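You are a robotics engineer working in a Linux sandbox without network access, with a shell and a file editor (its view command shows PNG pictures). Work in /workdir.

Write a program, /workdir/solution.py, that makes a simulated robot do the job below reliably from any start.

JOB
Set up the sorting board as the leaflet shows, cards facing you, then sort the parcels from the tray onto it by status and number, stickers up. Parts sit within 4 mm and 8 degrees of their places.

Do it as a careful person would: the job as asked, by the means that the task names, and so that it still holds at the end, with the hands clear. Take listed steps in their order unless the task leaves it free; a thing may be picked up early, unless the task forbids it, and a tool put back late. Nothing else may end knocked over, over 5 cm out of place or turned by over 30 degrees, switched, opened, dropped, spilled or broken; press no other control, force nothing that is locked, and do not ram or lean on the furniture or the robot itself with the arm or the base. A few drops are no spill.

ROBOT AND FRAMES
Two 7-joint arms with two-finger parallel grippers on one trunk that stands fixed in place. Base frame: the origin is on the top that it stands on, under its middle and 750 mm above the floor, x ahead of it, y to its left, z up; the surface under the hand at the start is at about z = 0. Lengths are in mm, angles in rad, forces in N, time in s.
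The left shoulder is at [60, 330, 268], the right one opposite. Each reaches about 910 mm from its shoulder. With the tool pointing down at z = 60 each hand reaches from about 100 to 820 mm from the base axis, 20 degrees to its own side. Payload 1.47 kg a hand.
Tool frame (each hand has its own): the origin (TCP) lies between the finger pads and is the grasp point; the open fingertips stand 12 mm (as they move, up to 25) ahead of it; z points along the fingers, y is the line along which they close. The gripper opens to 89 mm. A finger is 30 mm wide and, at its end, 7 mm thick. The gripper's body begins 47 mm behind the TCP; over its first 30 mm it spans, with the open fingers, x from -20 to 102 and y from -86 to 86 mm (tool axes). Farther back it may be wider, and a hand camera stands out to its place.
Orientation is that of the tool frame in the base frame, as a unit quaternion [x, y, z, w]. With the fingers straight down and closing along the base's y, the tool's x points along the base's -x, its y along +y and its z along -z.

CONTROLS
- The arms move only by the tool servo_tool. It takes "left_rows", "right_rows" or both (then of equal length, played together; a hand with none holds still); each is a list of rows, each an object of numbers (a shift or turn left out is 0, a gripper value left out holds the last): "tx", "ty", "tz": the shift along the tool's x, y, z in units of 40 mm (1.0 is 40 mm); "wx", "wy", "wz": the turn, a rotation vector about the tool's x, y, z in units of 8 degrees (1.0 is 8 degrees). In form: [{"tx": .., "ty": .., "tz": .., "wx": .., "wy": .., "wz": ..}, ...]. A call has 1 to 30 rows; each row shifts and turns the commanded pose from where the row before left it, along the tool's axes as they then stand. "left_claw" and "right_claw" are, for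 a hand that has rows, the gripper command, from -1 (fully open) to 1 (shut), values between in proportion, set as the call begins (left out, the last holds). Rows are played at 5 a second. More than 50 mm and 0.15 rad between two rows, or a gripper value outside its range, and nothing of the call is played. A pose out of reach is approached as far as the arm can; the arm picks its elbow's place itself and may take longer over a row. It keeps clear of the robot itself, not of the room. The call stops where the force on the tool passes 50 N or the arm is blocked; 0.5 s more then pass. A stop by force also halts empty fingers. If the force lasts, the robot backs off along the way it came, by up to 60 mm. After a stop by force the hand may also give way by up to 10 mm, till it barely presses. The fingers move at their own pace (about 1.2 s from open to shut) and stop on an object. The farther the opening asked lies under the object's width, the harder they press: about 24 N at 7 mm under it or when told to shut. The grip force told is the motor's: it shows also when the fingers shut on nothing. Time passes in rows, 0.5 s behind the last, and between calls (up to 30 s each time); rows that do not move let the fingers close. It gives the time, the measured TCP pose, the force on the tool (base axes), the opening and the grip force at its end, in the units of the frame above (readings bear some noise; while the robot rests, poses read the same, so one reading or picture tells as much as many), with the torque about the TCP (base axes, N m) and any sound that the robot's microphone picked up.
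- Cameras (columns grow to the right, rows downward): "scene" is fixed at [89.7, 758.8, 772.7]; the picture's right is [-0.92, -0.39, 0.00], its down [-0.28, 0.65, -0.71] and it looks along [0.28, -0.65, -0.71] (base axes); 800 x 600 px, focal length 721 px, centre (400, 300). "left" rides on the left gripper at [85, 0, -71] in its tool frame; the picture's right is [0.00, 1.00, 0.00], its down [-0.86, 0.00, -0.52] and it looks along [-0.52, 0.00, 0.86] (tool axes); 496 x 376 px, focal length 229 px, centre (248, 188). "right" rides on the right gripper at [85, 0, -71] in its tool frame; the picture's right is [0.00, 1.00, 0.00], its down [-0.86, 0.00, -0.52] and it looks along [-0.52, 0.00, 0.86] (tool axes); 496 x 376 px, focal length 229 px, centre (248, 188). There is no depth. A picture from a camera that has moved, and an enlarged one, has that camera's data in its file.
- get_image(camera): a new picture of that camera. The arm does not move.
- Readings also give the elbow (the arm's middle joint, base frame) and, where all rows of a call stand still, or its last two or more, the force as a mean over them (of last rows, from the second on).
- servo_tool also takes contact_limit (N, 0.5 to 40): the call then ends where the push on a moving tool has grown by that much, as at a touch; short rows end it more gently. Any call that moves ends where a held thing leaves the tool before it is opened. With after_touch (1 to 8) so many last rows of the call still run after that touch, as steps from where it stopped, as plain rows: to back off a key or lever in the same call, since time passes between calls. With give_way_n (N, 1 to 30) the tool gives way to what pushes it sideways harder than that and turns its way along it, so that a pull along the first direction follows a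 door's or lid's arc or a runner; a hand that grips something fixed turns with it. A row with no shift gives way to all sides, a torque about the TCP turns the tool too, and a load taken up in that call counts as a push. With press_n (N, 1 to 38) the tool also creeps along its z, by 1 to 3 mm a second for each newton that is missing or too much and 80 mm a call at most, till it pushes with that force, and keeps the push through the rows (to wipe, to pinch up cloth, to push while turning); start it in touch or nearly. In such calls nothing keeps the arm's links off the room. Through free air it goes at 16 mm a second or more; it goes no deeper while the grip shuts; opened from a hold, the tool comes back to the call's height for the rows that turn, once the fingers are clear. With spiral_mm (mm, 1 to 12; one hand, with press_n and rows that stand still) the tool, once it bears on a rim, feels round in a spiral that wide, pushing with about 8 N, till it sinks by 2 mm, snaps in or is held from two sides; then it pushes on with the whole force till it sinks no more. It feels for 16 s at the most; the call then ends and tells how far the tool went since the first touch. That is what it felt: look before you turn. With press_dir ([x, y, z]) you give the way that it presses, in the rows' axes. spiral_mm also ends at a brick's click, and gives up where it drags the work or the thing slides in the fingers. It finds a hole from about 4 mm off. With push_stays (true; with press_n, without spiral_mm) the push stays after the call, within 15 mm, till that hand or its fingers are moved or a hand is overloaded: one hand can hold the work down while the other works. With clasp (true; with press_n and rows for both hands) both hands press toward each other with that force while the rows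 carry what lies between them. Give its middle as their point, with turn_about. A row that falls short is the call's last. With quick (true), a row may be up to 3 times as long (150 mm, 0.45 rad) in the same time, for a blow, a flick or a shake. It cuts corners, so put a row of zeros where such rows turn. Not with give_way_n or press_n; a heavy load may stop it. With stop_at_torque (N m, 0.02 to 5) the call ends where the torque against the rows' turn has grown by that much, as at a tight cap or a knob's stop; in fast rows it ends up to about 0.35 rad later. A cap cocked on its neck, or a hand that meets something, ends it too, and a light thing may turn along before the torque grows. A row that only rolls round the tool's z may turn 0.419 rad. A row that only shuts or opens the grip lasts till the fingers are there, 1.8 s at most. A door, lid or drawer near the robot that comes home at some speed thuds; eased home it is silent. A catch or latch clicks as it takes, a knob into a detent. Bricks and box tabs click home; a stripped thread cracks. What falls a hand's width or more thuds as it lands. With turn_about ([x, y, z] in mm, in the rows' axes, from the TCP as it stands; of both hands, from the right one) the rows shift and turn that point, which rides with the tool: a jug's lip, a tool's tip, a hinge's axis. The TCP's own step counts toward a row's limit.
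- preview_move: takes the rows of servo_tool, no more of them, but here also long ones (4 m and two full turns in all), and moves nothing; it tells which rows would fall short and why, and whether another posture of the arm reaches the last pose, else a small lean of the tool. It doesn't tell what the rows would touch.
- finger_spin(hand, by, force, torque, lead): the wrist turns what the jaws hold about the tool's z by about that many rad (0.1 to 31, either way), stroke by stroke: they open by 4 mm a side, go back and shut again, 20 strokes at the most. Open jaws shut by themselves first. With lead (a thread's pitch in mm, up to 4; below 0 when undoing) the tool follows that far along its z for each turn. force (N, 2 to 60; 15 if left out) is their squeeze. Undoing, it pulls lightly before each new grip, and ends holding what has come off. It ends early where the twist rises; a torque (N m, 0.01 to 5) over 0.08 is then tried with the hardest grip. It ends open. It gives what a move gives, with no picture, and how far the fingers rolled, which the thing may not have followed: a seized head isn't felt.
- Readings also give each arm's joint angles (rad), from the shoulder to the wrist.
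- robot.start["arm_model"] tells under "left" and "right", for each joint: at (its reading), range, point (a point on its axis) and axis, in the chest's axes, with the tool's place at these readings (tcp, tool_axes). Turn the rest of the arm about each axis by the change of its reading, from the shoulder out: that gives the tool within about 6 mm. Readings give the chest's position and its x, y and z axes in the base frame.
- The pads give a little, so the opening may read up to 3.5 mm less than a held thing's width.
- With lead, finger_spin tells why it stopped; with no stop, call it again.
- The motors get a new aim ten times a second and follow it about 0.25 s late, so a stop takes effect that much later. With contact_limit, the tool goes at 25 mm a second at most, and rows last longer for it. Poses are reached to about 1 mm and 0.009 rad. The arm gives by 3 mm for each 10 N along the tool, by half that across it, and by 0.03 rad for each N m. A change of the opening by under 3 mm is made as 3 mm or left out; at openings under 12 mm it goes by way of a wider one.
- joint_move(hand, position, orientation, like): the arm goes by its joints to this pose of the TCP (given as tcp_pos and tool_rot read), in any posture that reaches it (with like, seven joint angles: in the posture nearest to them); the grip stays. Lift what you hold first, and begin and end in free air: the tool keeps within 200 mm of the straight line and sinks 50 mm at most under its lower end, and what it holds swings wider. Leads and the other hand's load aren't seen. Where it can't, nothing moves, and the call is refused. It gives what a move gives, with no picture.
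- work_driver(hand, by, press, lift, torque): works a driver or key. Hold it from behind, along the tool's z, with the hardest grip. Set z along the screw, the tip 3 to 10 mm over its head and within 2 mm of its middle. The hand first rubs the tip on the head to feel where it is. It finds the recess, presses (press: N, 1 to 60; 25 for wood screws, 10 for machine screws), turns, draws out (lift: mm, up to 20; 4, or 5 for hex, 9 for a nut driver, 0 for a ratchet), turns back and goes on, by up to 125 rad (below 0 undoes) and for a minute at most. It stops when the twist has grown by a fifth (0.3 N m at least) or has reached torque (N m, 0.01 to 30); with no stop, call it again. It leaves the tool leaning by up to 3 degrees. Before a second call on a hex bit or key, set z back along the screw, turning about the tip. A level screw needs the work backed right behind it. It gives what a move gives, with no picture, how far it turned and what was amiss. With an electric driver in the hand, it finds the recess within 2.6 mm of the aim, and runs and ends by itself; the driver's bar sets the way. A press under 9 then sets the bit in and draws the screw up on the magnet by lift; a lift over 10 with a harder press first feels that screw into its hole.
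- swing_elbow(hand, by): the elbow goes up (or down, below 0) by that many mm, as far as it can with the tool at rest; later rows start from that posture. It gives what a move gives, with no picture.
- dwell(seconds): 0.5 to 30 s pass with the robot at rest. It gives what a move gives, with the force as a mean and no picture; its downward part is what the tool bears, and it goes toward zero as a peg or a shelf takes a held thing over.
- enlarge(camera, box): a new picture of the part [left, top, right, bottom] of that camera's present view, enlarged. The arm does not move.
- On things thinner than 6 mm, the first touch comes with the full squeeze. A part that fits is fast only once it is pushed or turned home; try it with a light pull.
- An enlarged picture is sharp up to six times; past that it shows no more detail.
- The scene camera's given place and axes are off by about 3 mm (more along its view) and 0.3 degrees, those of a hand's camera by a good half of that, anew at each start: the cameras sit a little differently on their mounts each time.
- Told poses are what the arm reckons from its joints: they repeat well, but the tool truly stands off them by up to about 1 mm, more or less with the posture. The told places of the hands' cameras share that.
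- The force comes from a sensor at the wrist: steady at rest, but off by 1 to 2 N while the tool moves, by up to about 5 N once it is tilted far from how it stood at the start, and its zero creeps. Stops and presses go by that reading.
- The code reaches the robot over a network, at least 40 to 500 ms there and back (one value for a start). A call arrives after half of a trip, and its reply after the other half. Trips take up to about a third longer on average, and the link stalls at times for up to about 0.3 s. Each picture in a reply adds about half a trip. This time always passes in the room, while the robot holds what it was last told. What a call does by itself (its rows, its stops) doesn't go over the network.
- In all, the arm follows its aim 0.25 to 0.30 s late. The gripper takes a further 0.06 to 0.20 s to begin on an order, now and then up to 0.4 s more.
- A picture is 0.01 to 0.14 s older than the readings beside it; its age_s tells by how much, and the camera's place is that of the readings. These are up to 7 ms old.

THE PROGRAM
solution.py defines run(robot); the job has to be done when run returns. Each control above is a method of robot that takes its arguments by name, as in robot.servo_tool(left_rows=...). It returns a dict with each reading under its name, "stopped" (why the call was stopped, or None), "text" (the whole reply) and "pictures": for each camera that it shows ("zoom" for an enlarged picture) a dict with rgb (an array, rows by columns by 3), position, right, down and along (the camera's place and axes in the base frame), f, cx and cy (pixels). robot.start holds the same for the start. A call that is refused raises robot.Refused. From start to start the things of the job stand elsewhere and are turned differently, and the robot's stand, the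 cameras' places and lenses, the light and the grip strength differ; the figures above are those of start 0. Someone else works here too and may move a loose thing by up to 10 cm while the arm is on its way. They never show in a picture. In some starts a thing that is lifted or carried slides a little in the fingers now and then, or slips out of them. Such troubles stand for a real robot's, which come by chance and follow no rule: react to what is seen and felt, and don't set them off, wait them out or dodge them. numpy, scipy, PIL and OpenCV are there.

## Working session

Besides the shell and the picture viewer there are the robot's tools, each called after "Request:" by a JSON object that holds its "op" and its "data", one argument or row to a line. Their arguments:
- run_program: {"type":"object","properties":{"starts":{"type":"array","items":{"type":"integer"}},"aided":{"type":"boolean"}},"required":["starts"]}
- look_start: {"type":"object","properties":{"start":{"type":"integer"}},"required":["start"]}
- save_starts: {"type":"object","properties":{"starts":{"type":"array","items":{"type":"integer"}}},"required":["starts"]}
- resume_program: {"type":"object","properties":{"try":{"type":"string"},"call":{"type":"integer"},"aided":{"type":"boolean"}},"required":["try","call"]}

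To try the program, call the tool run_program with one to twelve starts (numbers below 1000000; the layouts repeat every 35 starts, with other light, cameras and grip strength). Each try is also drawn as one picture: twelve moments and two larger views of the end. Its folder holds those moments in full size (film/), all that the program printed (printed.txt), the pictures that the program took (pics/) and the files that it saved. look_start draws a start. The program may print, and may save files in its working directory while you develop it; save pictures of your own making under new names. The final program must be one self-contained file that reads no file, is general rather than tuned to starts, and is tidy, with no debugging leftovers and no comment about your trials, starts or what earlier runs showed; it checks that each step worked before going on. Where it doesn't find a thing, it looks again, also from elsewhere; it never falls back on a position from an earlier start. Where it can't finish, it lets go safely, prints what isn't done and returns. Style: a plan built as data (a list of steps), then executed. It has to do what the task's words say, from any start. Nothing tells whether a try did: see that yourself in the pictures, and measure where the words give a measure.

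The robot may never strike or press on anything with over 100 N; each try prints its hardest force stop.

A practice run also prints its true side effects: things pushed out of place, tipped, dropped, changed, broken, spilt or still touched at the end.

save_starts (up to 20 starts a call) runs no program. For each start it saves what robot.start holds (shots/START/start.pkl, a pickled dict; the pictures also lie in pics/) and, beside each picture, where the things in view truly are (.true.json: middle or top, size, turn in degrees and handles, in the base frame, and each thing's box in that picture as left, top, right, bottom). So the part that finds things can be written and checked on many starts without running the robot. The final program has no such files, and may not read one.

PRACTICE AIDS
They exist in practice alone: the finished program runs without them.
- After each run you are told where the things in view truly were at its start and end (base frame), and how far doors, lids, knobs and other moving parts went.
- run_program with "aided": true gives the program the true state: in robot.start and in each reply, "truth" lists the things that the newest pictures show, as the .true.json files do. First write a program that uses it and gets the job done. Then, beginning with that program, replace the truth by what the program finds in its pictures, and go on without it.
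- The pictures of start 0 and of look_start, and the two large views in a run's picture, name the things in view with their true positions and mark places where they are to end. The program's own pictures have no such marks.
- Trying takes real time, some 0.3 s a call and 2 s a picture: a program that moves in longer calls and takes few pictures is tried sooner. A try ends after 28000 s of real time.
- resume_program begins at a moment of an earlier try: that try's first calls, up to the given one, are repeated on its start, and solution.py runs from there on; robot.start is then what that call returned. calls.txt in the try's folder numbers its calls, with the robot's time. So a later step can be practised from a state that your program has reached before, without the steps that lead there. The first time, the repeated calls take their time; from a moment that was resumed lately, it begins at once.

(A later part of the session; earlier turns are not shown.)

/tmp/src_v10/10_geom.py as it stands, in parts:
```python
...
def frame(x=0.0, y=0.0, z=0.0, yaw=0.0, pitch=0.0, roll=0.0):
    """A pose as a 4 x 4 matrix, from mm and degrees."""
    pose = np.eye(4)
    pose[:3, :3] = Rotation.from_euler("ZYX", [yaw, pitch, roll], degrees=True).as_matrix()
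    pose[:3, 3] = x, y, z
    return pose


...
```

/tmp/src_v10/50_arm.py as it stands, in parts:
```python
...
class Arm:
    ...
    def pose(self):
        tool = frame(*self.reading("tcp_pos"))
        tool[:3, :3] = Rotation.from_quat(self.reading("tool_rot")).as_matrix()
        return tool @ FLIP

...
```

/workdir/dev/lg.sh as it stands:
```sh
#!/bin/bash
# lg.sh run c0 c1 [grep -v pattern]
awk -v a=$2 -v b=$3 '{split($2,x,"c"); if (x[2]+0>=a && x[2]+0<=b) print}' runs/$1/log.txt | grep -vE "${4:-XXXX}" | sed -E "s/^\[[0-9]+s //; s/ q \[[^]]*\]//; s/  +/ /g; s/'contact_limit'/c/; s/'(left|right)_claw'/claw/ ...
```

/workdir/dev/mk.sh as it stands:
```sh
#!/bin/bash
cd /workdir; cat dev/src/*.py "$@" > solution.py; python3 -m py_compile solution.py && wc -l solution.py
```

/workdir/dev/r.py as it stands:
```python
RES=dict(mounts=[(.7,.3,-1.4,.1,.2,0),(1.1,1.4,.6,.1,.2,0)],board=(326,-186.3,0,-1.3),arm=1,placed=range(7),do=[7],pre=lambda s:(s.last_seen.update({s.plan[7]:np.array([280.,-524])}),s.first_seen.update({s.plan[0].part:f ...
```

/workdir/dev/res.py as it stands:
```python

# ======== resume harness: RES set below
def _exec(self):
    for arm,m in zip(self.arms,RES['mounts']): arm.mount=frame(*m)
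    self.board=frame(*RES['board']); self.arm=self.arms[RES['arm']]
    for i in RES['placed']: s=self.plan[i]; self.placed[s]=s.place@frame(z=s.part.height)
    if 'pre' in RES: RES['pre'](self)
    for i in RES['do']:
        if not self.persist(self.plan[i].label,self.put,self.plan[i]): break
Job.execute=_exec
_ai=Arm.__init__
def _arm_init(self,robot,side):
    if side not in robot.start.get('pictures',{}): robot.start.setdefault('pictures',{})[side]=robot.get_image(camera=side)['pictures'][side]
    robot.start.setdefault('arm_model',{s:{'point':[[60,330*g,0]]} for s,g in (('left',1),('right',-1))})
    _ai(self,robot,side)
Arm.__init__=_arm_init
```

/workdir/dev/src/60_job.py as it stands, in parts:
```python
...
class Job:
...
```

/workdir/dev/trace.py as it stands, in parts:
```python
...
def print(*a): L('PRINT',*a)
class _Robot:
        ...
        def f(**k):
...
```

View /workdir/dev/a.png

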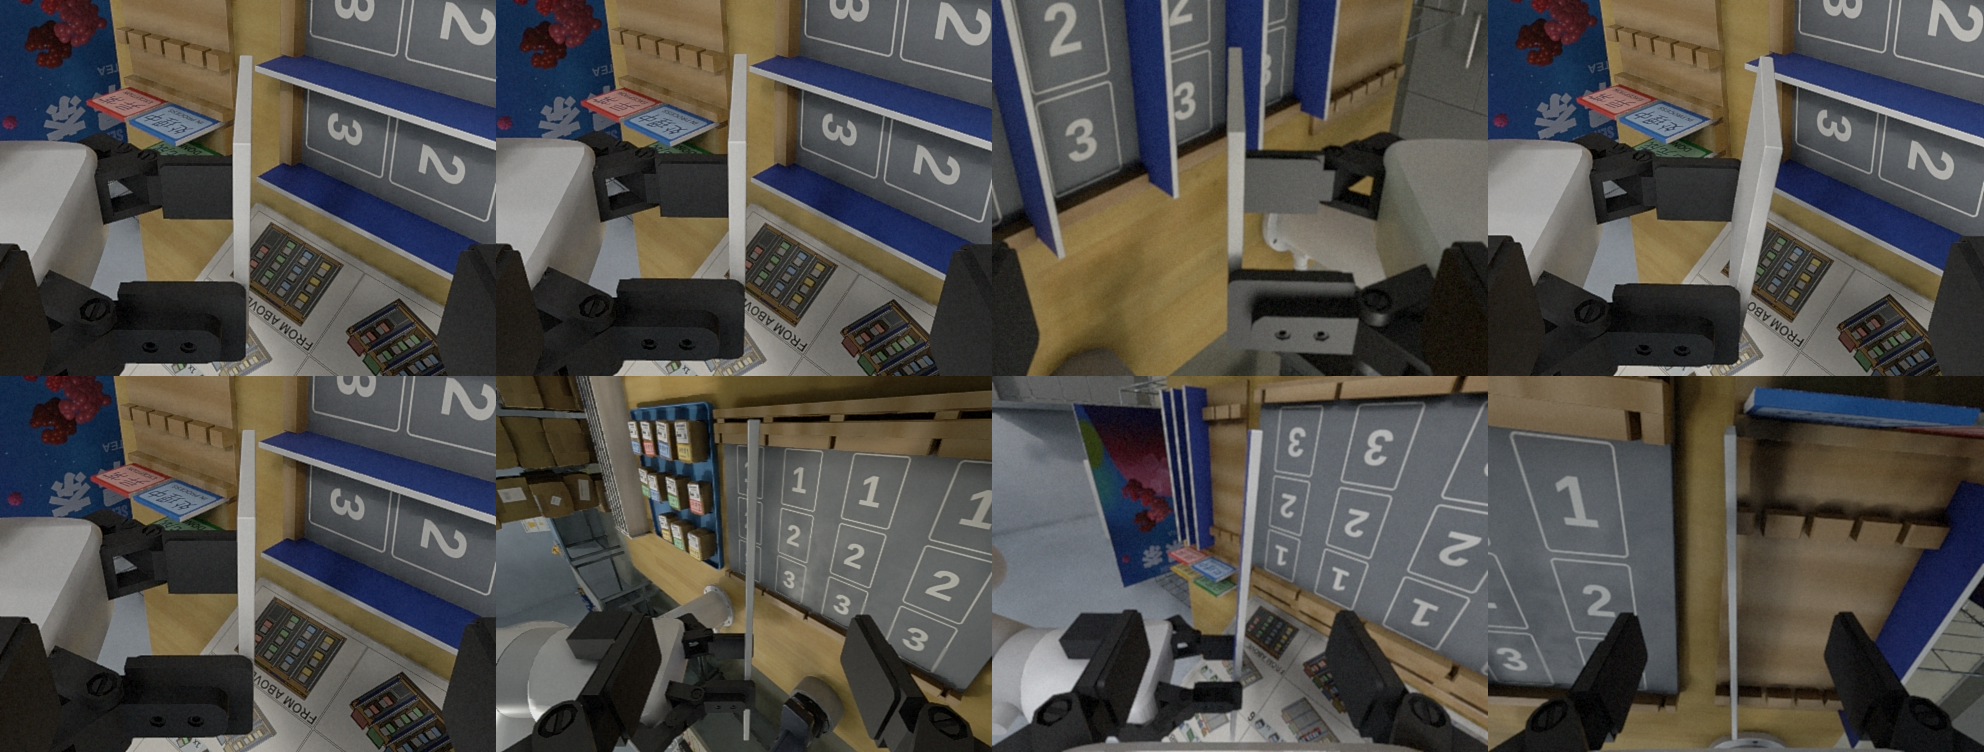

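```bash
cd /workdir; grep -h camera_mount runs/053_start18/log.txt runs/053_start0/log.txt | cut -c1-200; grep -h "find  divider" runs/053_start0/log.txt | head -3 | cut -c1-120; python3 - <<'E'
import re
def m(d):
    ls=[l for l in open(f'/workdir/runs/{d}/log.txt') if 'camera_mount' in l and '->' in l]
    return [tuple(map(float,re.findall(r'<([-\d. ]+)>',l.split('->')[1])[0].split())) for l in ls]
open('/workdir/dev/r.py','w').write(f'''
R18=dict(mounts={m('053_start18')},board=(373.4,-98,0,-2.3),arm=0,placed=range(5),do=[9],pre=lambda s:s.last_seen.update({{s.plan[9]:np.array([422.,102])}}))
R0=dict(mounts={m('053_start0')},board=(324.5,-97,0,-1.6),arm=1,placed=range(5),do=[5],pre=lambda s:(s.last_seen.update({{s.plan[5]:np.array([473.,-180])}}),s.first_seen.update({{s.plan[0].part:frame(333,-446,53)}})))
_ex2=Job.execute
def _ex3(self):
    RES.update(R18 if self.left.pose[2,3]<200 else R0); _ex2(self)
Job.execute=_ex3
''')
E
dev/mk.sh dev/trace.py dev/res.py dev/r.py
```

```text
[35s c25 p8]    camera_mount (, , , , , ) <374.6 -99.1 0.0 -2.3 0.0 0.0> -> (<-0.6 1.9 -5.0 -0.0 -0.0 -0.1>, <373.8 -98.1 -0.1 -2.3 0.0 0.0>)
[67s c48 p16]    camera_mount (, , , , , ) <375.8 -95.9 0.0 -2.4 0.0 0.0> -> (<-0.7 -0.6 0.8 0.0 0.1 -0.3>, <374.6 -97.4 0.0 -2.5 0.0 0.0>)
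[41s c25 p8]    camera_mount (, , , , , ) <324.4 -96.3 0.0 -1.3 0.0 0.0> -> (<-1.5 -0.6 -0.6 0.1 0.0 -0.1>, <324.0 -95.6 -0.0 -1.5 0.0 0.0>)
[81s c48 p16]    camera_mount (, , , , , ) <323.5 -96.4 0.0 -1.8 0.0 0.0> -> (<1.4 0.7 -2.5 -0.1 -0.1 0.2>, <325.4 -97.3 -0.1 -1.7 0.0 0.0>)
[90s c53 p19]    find  divider -> (divider, <329.9 -379.8 52.7 2.1 -0.0 0.0>)
[139s c80 p28]    find  divider -> (divider, <331.1 -413.5 52.4 2.0 -0.0 0.0>)
[187s c107 p37]    find  divider -> (divider, <332.1 -447.4 53.0 2.0 -0.0 -0.0>)
1709 solution.py
```

Request:
{"op": "resume_program", "data": {
  "try": "053_start18",
  "call": 200,
  "aided": true
}}

```text
start 18: the program ran to its end; ended at 290 s after 2 calls; force stops 0; side effects: none; picture: runs/056_start18/film.png
truly, at the start (base frame, mm): sorting board middle [374.0, -98.0, 16.0], turned -92.0 degrees; short divider middle [287.0, -373.0, 31.0], turned -88.0 degrees; short divider middle [288.0, -407.0, 31.0], turned -88.0 degrees; short divider middle [289.0, -441.0, 31.0], turned -88.0 degrees; short divider middle [290.0, -475.0, 31.0], turned -88.0 degrees; short divider middle [291.0, -509.0, 31.0], turned -88.0 degrees; lane card middle [495.0, -479.0, 43.0], turned -88.0 degrees; lane card middle [455.0, -392.0, 43.0], turned -88.0 degrees; lane card middle [493.0, -391.0, 43.0], turned -88.0 degrees; lane card middle [457.0, -480.0, 43.0], turned -88.0 degrees; small parcel middle [461.0, 193.0, 25.0], turned -91.0 degrees; small parcel middle [249.0, 349.0, 22.0], turned -86.0 degrees; small parcel middle [249.0, 193.0, 28.0], turned -91.0 degrees; small parcel middle [461.0, 271.0, 25.0], turned -94.0 degrees; small parcel middle [461.0, 427.0, 21.0], turned -93.0 degrees; small parcel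 middle [355.0, 349.0, 27.0], turned -88.0 degrees
truly, at the end (base frame, mm): sorting board middle [374.0, -98.0, 16.0], turned -92.0 degrees; short divider middle [369.0, 100.0, 37.0], turned -92.0 degrees; short divider middle [365.0, 2.0, 37.0], turned -92.0 degrees; short divider middle [360.0, -98.0, 37.0], turned -92.0 degrees; short divider middle [357.0, -198.0, 37.0], turned -93.0 degrees; short divider middle [353.0, -297.0, 37.0], turned -92.0 degrees; lane card middle [495.0, -479.0, 43.0], turned -89.0 degrees; lane card middle [455.0, -392.0, 43.0], turned -89.0 degrees; lane card middle [493.0, -391.0, 43.0], turned -89.0 degrees; lane card middle [457.0, -480.0, 43.0], turned -89.0 degrees; small parcel middle [425.0, 134.0, 35.0], turned -94.0 degrees; small parcel middle [249.0, 349.0, 22.0], turned -86.0 degrees; small parcel middle [249.0, 193.0, 28.0], turned -91.0 degrees; small parcel middle [461.0, 271.0, 25.0], turned -94.0 degrees; small parcel middle [355.0, 349.0, 27.0], turned -88.0 degrees; small parcel middle [355.0, 271.0, 24.0], turned -91.0 degrees
Traceback (most recent call last):
  File "solution.py", line 1684, in run
    try: _run(_Robot(robot))
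         ~~~~^^^^^^^^^^^^^^^
  File "solution.py", line 1612, in run
    Job(robot, make_plan()).execute()
    ~~~~~~~~~~~~~~~~~~~~~~~~~~~~~~~^^
  File "solution.py", line 1708, in _ex3
    RES.update(R18 if self.left.pose[2,3]<200 else R0); _ex2(self)
    ^^^
NameError: name 'RES' is not defined
```

Request:
{"op": "resume_program", "data": {
  "try": "053_start0",
  "call": 201,
  "aided": true
}}

```text
start 0: the program ran to its end; ended at 359 s after 2 calls; force stops 0; side effects: none; picture: runs/057_start0/film.png
truly, at the start (base frame, mm): sorting board middle [324.0, -96.0, 16.0], turned -91.0 degrees; short divider middle [330.0, -378.0, 31.0], turned -88.0 degrees; short divider middle [332.0, -412.0, 31.0], turned -88.0 degrees; short divider middle [333.0, -446.0, 31.0], turned -88.0 degrees; short divider middle [335.0, -480.0, 31.0], turned -88.0 degrees; short divider middle [336.0, -514.0, 31.0], turned -88.0 degrees; lane card middle [540.0, -481.0, 43.0], turned -88.0 degrees; lane card middle [498.0, -395.0, 43.0], turned -88.0 degrees; lane card middle [536.0, -393.0, 43.0], turned -88.0 degrees; lane card middle [502.0, -483.0, 43.0], turned -88.0 degrees; small parcel middle [461.0, 193.0, 25.0], turned -91.0 degrees; small parcel middle [249.0, 349.0, 22.0], turned -86.0 degrees; small parcel middle [249.0, 193.0, 28.0], turned -91.0 degrees; small parcel middle [461.0, 271.0, 25.0], turned -94.0 degrees; small parcel middle [461.0, 427.0, 21.0], turned -93.0 degrees; small parcel middle [355.0, 349.0, 27.0], turned -88.0 degrees
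truly, at the end (base frame, mm): sorting board middle [324.0, -96.0, 16.0], turned -91.0 degrees; short divider middle [316.0, 104.0, 37.0], turned -92.0 degrees; short divider middle [314.0, 4.0, 37.0], turned -92.0 degrees; short divider middle [312.0, -96.0, 37.0], turned -92.0 degrees; short divider middle [309.0, -197.0, 37.0], turned -91.0 degrees; short divider middle [307.0, -296.0, 37.0], turned -92.0 degrees; lane card middle [521.0, -215.0, 3.0], turned -98.0 degrees; lane card middle [498.0, -396.0, 43.0], turned -88.0 degrees; lane card middle [536.0, -395.0, 43.0], turned -88.0 degrees; lane card middle [502.0, -484.0, 43.0], turned -88.0 degrees; small parcel middle [461.0, 193.0, 25.0], turned -91.0 degrees; small parcel middle [249.0, 349.0, 22.0], turned -86.0 degrees; small parcel middle [249.0, 193.0, 28.0], turned -91.0 degrees; small parcel middle [461.0, 271.0, 25.0], turned -94.0 degrees; small parcel middle [461.0, 427.0, 21.0], turned -93.0 degrees; small parcel middle [355.0, 349.0, 27.0], turned -88.0 degrees
Traceback (most recent call last):
  File "solution.py", line 1684, in run
    try: _run(_Robot(robot))
         ~~~~^^^^^^^^^^^^^^^
  File "solution.py", line 1612, in run
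    Job(robot, make_plan()).execute()
    ~~~~~~~~~~~~~~~~~~~~~~~~~~~~~~~^^
  File "solution.py", line 1708, in _ex3
    RES.update(R18 if self.left.pose[2,3]<200 else R0); _ex2(self)
    ^^^
NameError: name 'RES' is not defined
```

```bash
cd /workdir; echo "RES={}" >> dev/r.py; dev/mk.sh dev/trace.py dev/res.py dev/r.py
```

```text
1710 solution.py
```

Request:
{"op": "resume_program", "data": {
  "try": "053_start18",
  "call": 200,
  "aided": true
}}

```text
start 18: the program ran to its end; ended at 430 s after 96 calls; force stops 0; side effects: none; picture: runs/058_start18/film.png
truly, at the start (base frame, mm): sorting board middle [374.0, -98.0, 16.0], turned -92.0 degrees; short divider middle [287.0, -373.0, 31.0], turned -88.0 degrees; short divider middle [288.0, -407.0, 31.0], turned -88.0 degrees; short divider middle [289.0, -441.0, 31.0], turned -88.0 degrees; short divider middle [290.0, -475.0, 31.0], turned -88.0 degrees; short divider middle [291.0, -509.0, 31.0], turned -88.0 degrees; lane card middle [495.0, -479.0, 43.0], turned -88.0 degrees; lane card middle [455.0, -392.0, 43.0], turned -88.0 degrees; lane card middle [493.0, -391.0, 43.0], turned -88.0 degrees; lane card middle [457.0, -480.0, 43.0], turned -88.0 degrees; small parcel middle [461.0, 193.0, 25.0], turned -91.0 degrees; small parcel middle [249.0, 349.0, 22.0], turned -86.0 degrees; small parcel middle [249.0, 193.0, 28.0], turned -91.0 degrees; small parcel middle [461.0, 271.0, 25.0], turned -94.0 degrees; small parcel middle [461.0, 427.0, 21.0], turned -93.0 degrees; small parcel middle [355.0, 349.0, 27.0], turned -88.0 degrees
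truly, at the end (base frame, mm): sorting board middle [374.0, -98.0, 16.0], turned -92.0 degrees; short divider middle [369.0, 103.0, 37.0], turned -92.0 degrees; short divider middle [365.0, 2.0, 37.0], turned -92.0 degrees; short divider middle [360.0, -98.0, 37.0], turned -92.0 degrees; short divider middle [358.0, -196.0, 37.0], turned -92.0 degrees; short divider middle [354.0, -297.0, 37.0], turned -92.0 degrees; lane card middle [495.0, -479.0, 43.0], turned -89.0 degrees; lane card middle [493.0, -391.0, 43.0], turned -89.0 degrees; small parcel middle [452.0, 50.0, 35.0], turned -92.0 degrees; small parcel middle [249.0, 349.0, 22.0], turned -86.0 degrees; small parcel middle [249.0, 193.0, 28.0], turned -91.0 degrees; small parcel middle [461.0, 271.0, 25.0], turned -94.0 degrees; small parcel middle [461.0, 427.0, 21.0], turned -93.0 degrees; small parcel middle [355.0, 349.0, 27.0], turned -88.0 degrees; small parcel middle [355.0, 271.0, 24.0], turned -91.0 degrees; small parcel middle [355.0, 427.0, 20.0], turned -93.0 degrees
```

Request:
{"op": "resume_program", "data": {
  "try": "053_start0",
  "call": 201,
  "aided": true
}}

```text
start 0: the program ran to its end; ended at 821 s after 249 calls; force stops 0; side effects: none; picture: runs/059_start0/film.png
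truly, at the start (base frame, mm): sorting board middle [324.0, -96.0, 16.0], turned -91.0 degrees; short divider middle [330.0, -378.0, 31.0], turned -88.0 degrees; short divider middle [332.0, -412.0, 31.0], turned -88.0 degrees; short divider middle [333.0, -446.0, 31.0], turned -88.0 degrees; short divider middle [335.0, -480.0, 31.0], turned -88.0 degrees; short divider middle [336.0, -514.0, 31.0], turned -88.0 degrees; lane card middle [540.0, -481.0, 43.0], turned -88.0 degrees; lane card middle [498.0, -395.0, 43.0], turned -88.0 degrees; lane card middle [536.0, -393.0, 43.0], turned -88.0 degrees; lane card middle [502.0, -483.0, 43.0], turned -88.0 degrees; small parcel middle [461.0, 193.0, 25.0], turned -91.0 degrees; small parcel middle [249.0, 349.0, 22.0], turned -86.0 degrees; small parcel middle [249.0, 193.0, 28.0], turned -91.0 degrees; small parcel middle [461.0, 271.0, 25.0], turned -94.0 degrees; small parcel middle [461.0, 427.0, 21.0], turned -93.0 degrees; small parcel middle [355.0, 349.0, 27.0], turned -88.0 degrees
truly, at the end (base frame, mm): sorting board middle [324.0, -96.0, 16.0], turned -91.0 degrees; short divider middle [316.0, 104.0, 37.0], turned -92.0 degrees; short divider middle [314.0, 4.0, 37.0], turned -92.0 degrees; short divider middle [312.0, -96.0, 37.0], turned -92.0 degrees; short divider middle [309.0, -197.0, 37.0], turned -91.0 degrees; short divider middle [307.0, -296.0, 37.0], turned -92.0 degrees; lane card middle [543.0, -228.0, 3.0], turned -97.0 degrees; lane card middle [498.0, -396.0, 43.0], turned -88.0 degrees; lane card middle [536.0, -395.0, 43.0], turned -88.0 degrees; lane card middle [502.0, -484.0, 43.0], turned -88.0 degrees; small parcel middle [461.0, 193.0, 25.0], turned -91.0 degrees;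 small parcel middle [249.0, 349.0, 22.0], turned -86.0 degrees; small parcel middle [249.0, 193.0, 28.0], turned -91.0 degrees; small parcel middle [461.0, 271.0, 25.0], turned -94.0 degrees; small parcel middle [461.0, 427.0, 21.0], turned -93.0 degrees; small parcel middle [355.0, 349.0, 27.0], turned -88.0 degrees
```

```bash
cd /workdir; W=200 dev/lg.sh 059_start0 0 260 'XXXX' | grep -E "c: 6\}.*TOUCH|PRINT" | cut -c1-130; grep -m1 "TOUCH" runs/059_start0/log.txt | cut -c1-400; python3 - <<'E'
import cv2,glob,numpy as np
fs=sorted(glob.glob('/workdir/runs/059_start0/film/*.png')); print([f.split('/')[-1] for f in fs])
ims=[cv2.imread(f) for f in fs[-6:]]
cv2.imwrite('/workdir/dev/a.png',np.vstack([np.hstack(ims[:3]),np.hstack(ims[3:])]))
E
```

```text
c20 p11] . s r 23 {c: 6} <521.9 -215.9 42.9 -7.9 -0.2 0.4> F [0.1 0. 0.6] w 88.90 0 stopped in row 12 TOUCH
c32 p13] PRINT yellow card: the fingers met something
c50 p22] . s r 24 {c: 6} <522.8 -216.2 36.5 -7.7 -0.7 0.4> F [-0.7 -0.3 1.3] w 88.90 0 stopped in row 15 TOUCH
c63 p24] PRINT yellow card: the fingers met something
c81 p33] . s r 23 {c: 6} <525.3 -218 19.6 -7.9 -0.3 0.4> F [-0.7 -0.6 1. ] w 88.90 0 stopped in row 21 TOUCH
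c94 p35] PRINT yellow card: the fingers met something
c112 p44] . s r 23 {c: 6} <534.5 -196.6 39.4 82.5 0.2 0.5> F [-0.9 -0.4 1.8] w 78.80 0 stopped in row 15 TOUCH
c125 p46] PRINT yellow card: the fingers met something
c143 p55] . s r 24 {c: 6} <534.2 -243.4 39.5 -97.9 0.3 -0.3> F [-0.5 -0.3 1.1] w 79.20 0 stopped in row 15 TOUCH
c156 p57] PRINT yellow card: the fingers met something
c174 p66] . s r 23 {c: 6} <539.5 -245.2 43.2 -97.5 -0.1 -0.2> F [-1. -0.6 0.9] w 78.80 0 stopped in row 13 TOUCH
c187 p68] PRINT yellow card: the fingers met something
c205 p77] . s r 23 {c: 6} <544.5 -245.2 38.4 -97.5 0.1 0.4> F [-1.7 -1. 1.5] w 78.80 0 stopped in row 14 TOUCH
c218 p79] PRINT yellow card: the fingers met something
c236 p88] . s r 24 {c: 6} <540.6 -248.2 30.9 -97 -0.2 0> F [-0.7 -0.3 0.9] w 78.50 0 stopped in row 19 TOUCH
c249 p90] PRINT yellow card: the fingers met something
[385s c20 p11]       . s r 23 {'contact_limit': 6} <521.9 -215.9 42.9 -7.9 -0.2 0.4> F [0.1 0.  0.6] w 88.90 0 q [   0.3    0.3   -0.     2.2    0.     0.6    0.4  197.  -293.   529. ] stopped in row 12 (right hand): TOUCH; the commanded pose now lies on the row's line, as far along as the tool got
['00_355s.png', '01_377s.png', '02_421s.png', '03_445s.png', '04_499s.png', '05_526s.png', '06_588s.png', '07_623s.png', '08_696s.png', '09_733s.png', '10_814s.png', '11_821s.png']
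```

View /workdir/dev/a.png

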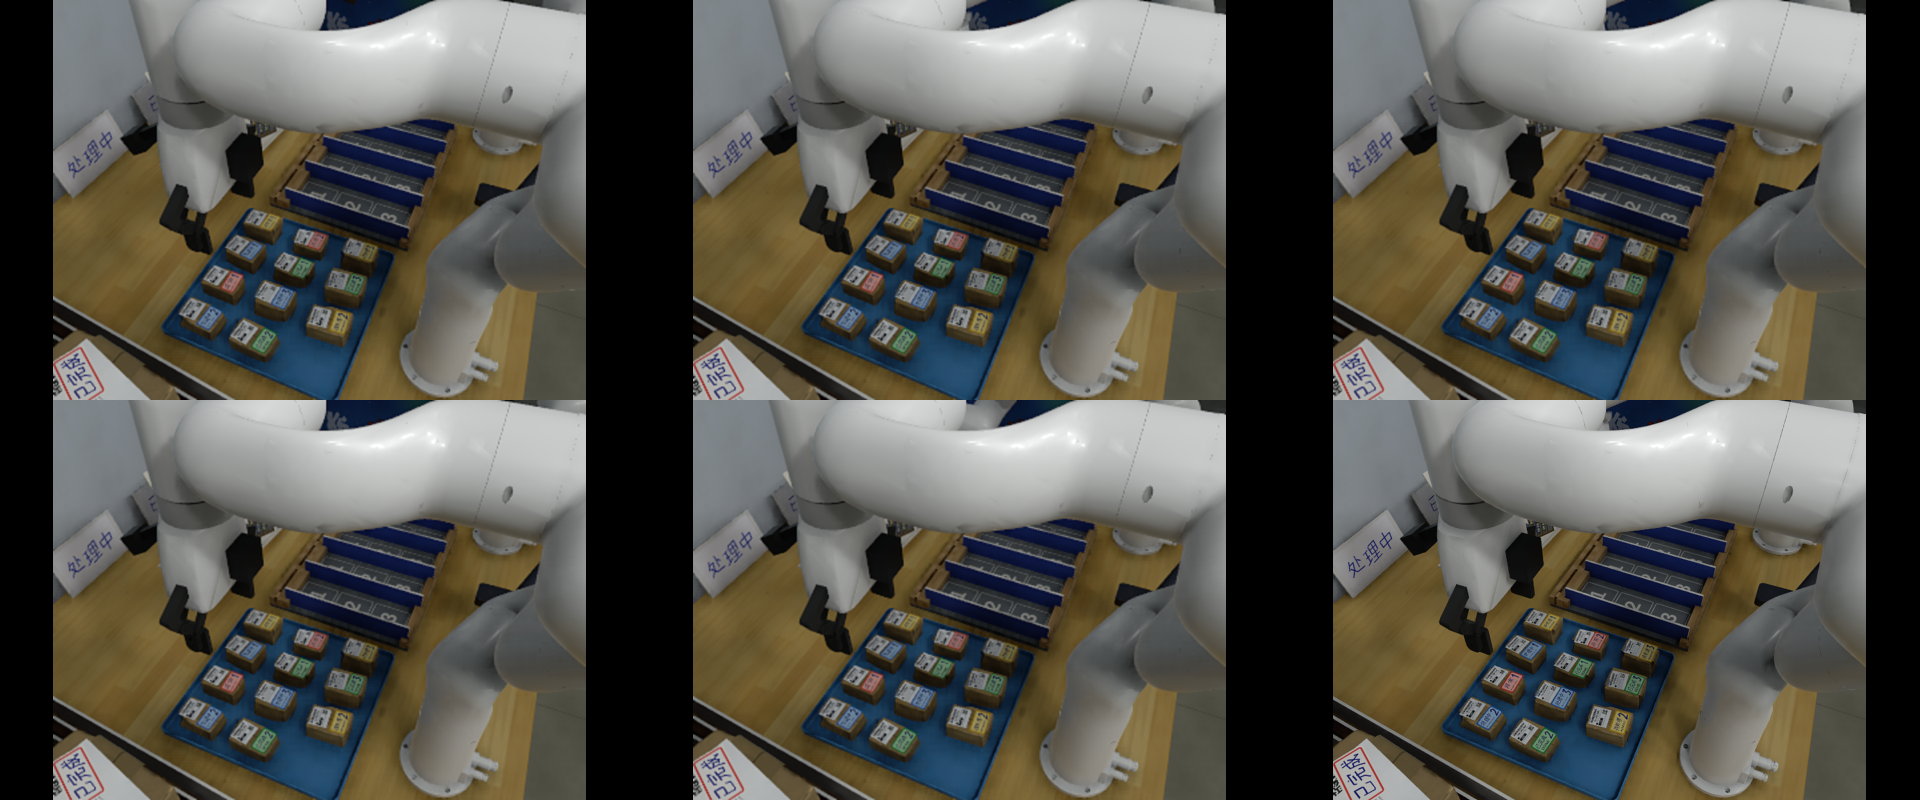

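```bash
cd /workdir; cp -r dev/src /tmp/src_v11; dev/mk.sh; awk 'length>120{print FILENAME": "FNR}' solution.py; diff /tmp/solution_054.py solution.py
```

```text
1612 solution.py
555c555
<         pose, sightings = fit(view, pose, [marks], ((12, 6), 1.0), (8, 8, 0, 3, 0, 0))
---
>         pose, sightings = fit(view, pose, [marks], ((12, 6), (12, 1.5), 1.0), (8, 8, 0, 3, 0, 0))
884c884,885
<         for corners in view.patches(tint(view.rgb, self.part.colour)):
---
>         rgb, colour = view.rgb, self.part.colour
>         for corners in view.patches(tint(rgb, colour)) + view.patches(200 * purity(rgb, colour) ** 2):
1365c1366
<             way = step, arm, yaw, lean
---
>             way = self.step, type(part), arm, round(yaw_of(hands[0]) / 90) % 4, lean
1497a1499
>                 taker.swing_to(frame(MEETING[0, 3], 300 * taker.sign, REST_Z), shoulder_in=-0.8)
```

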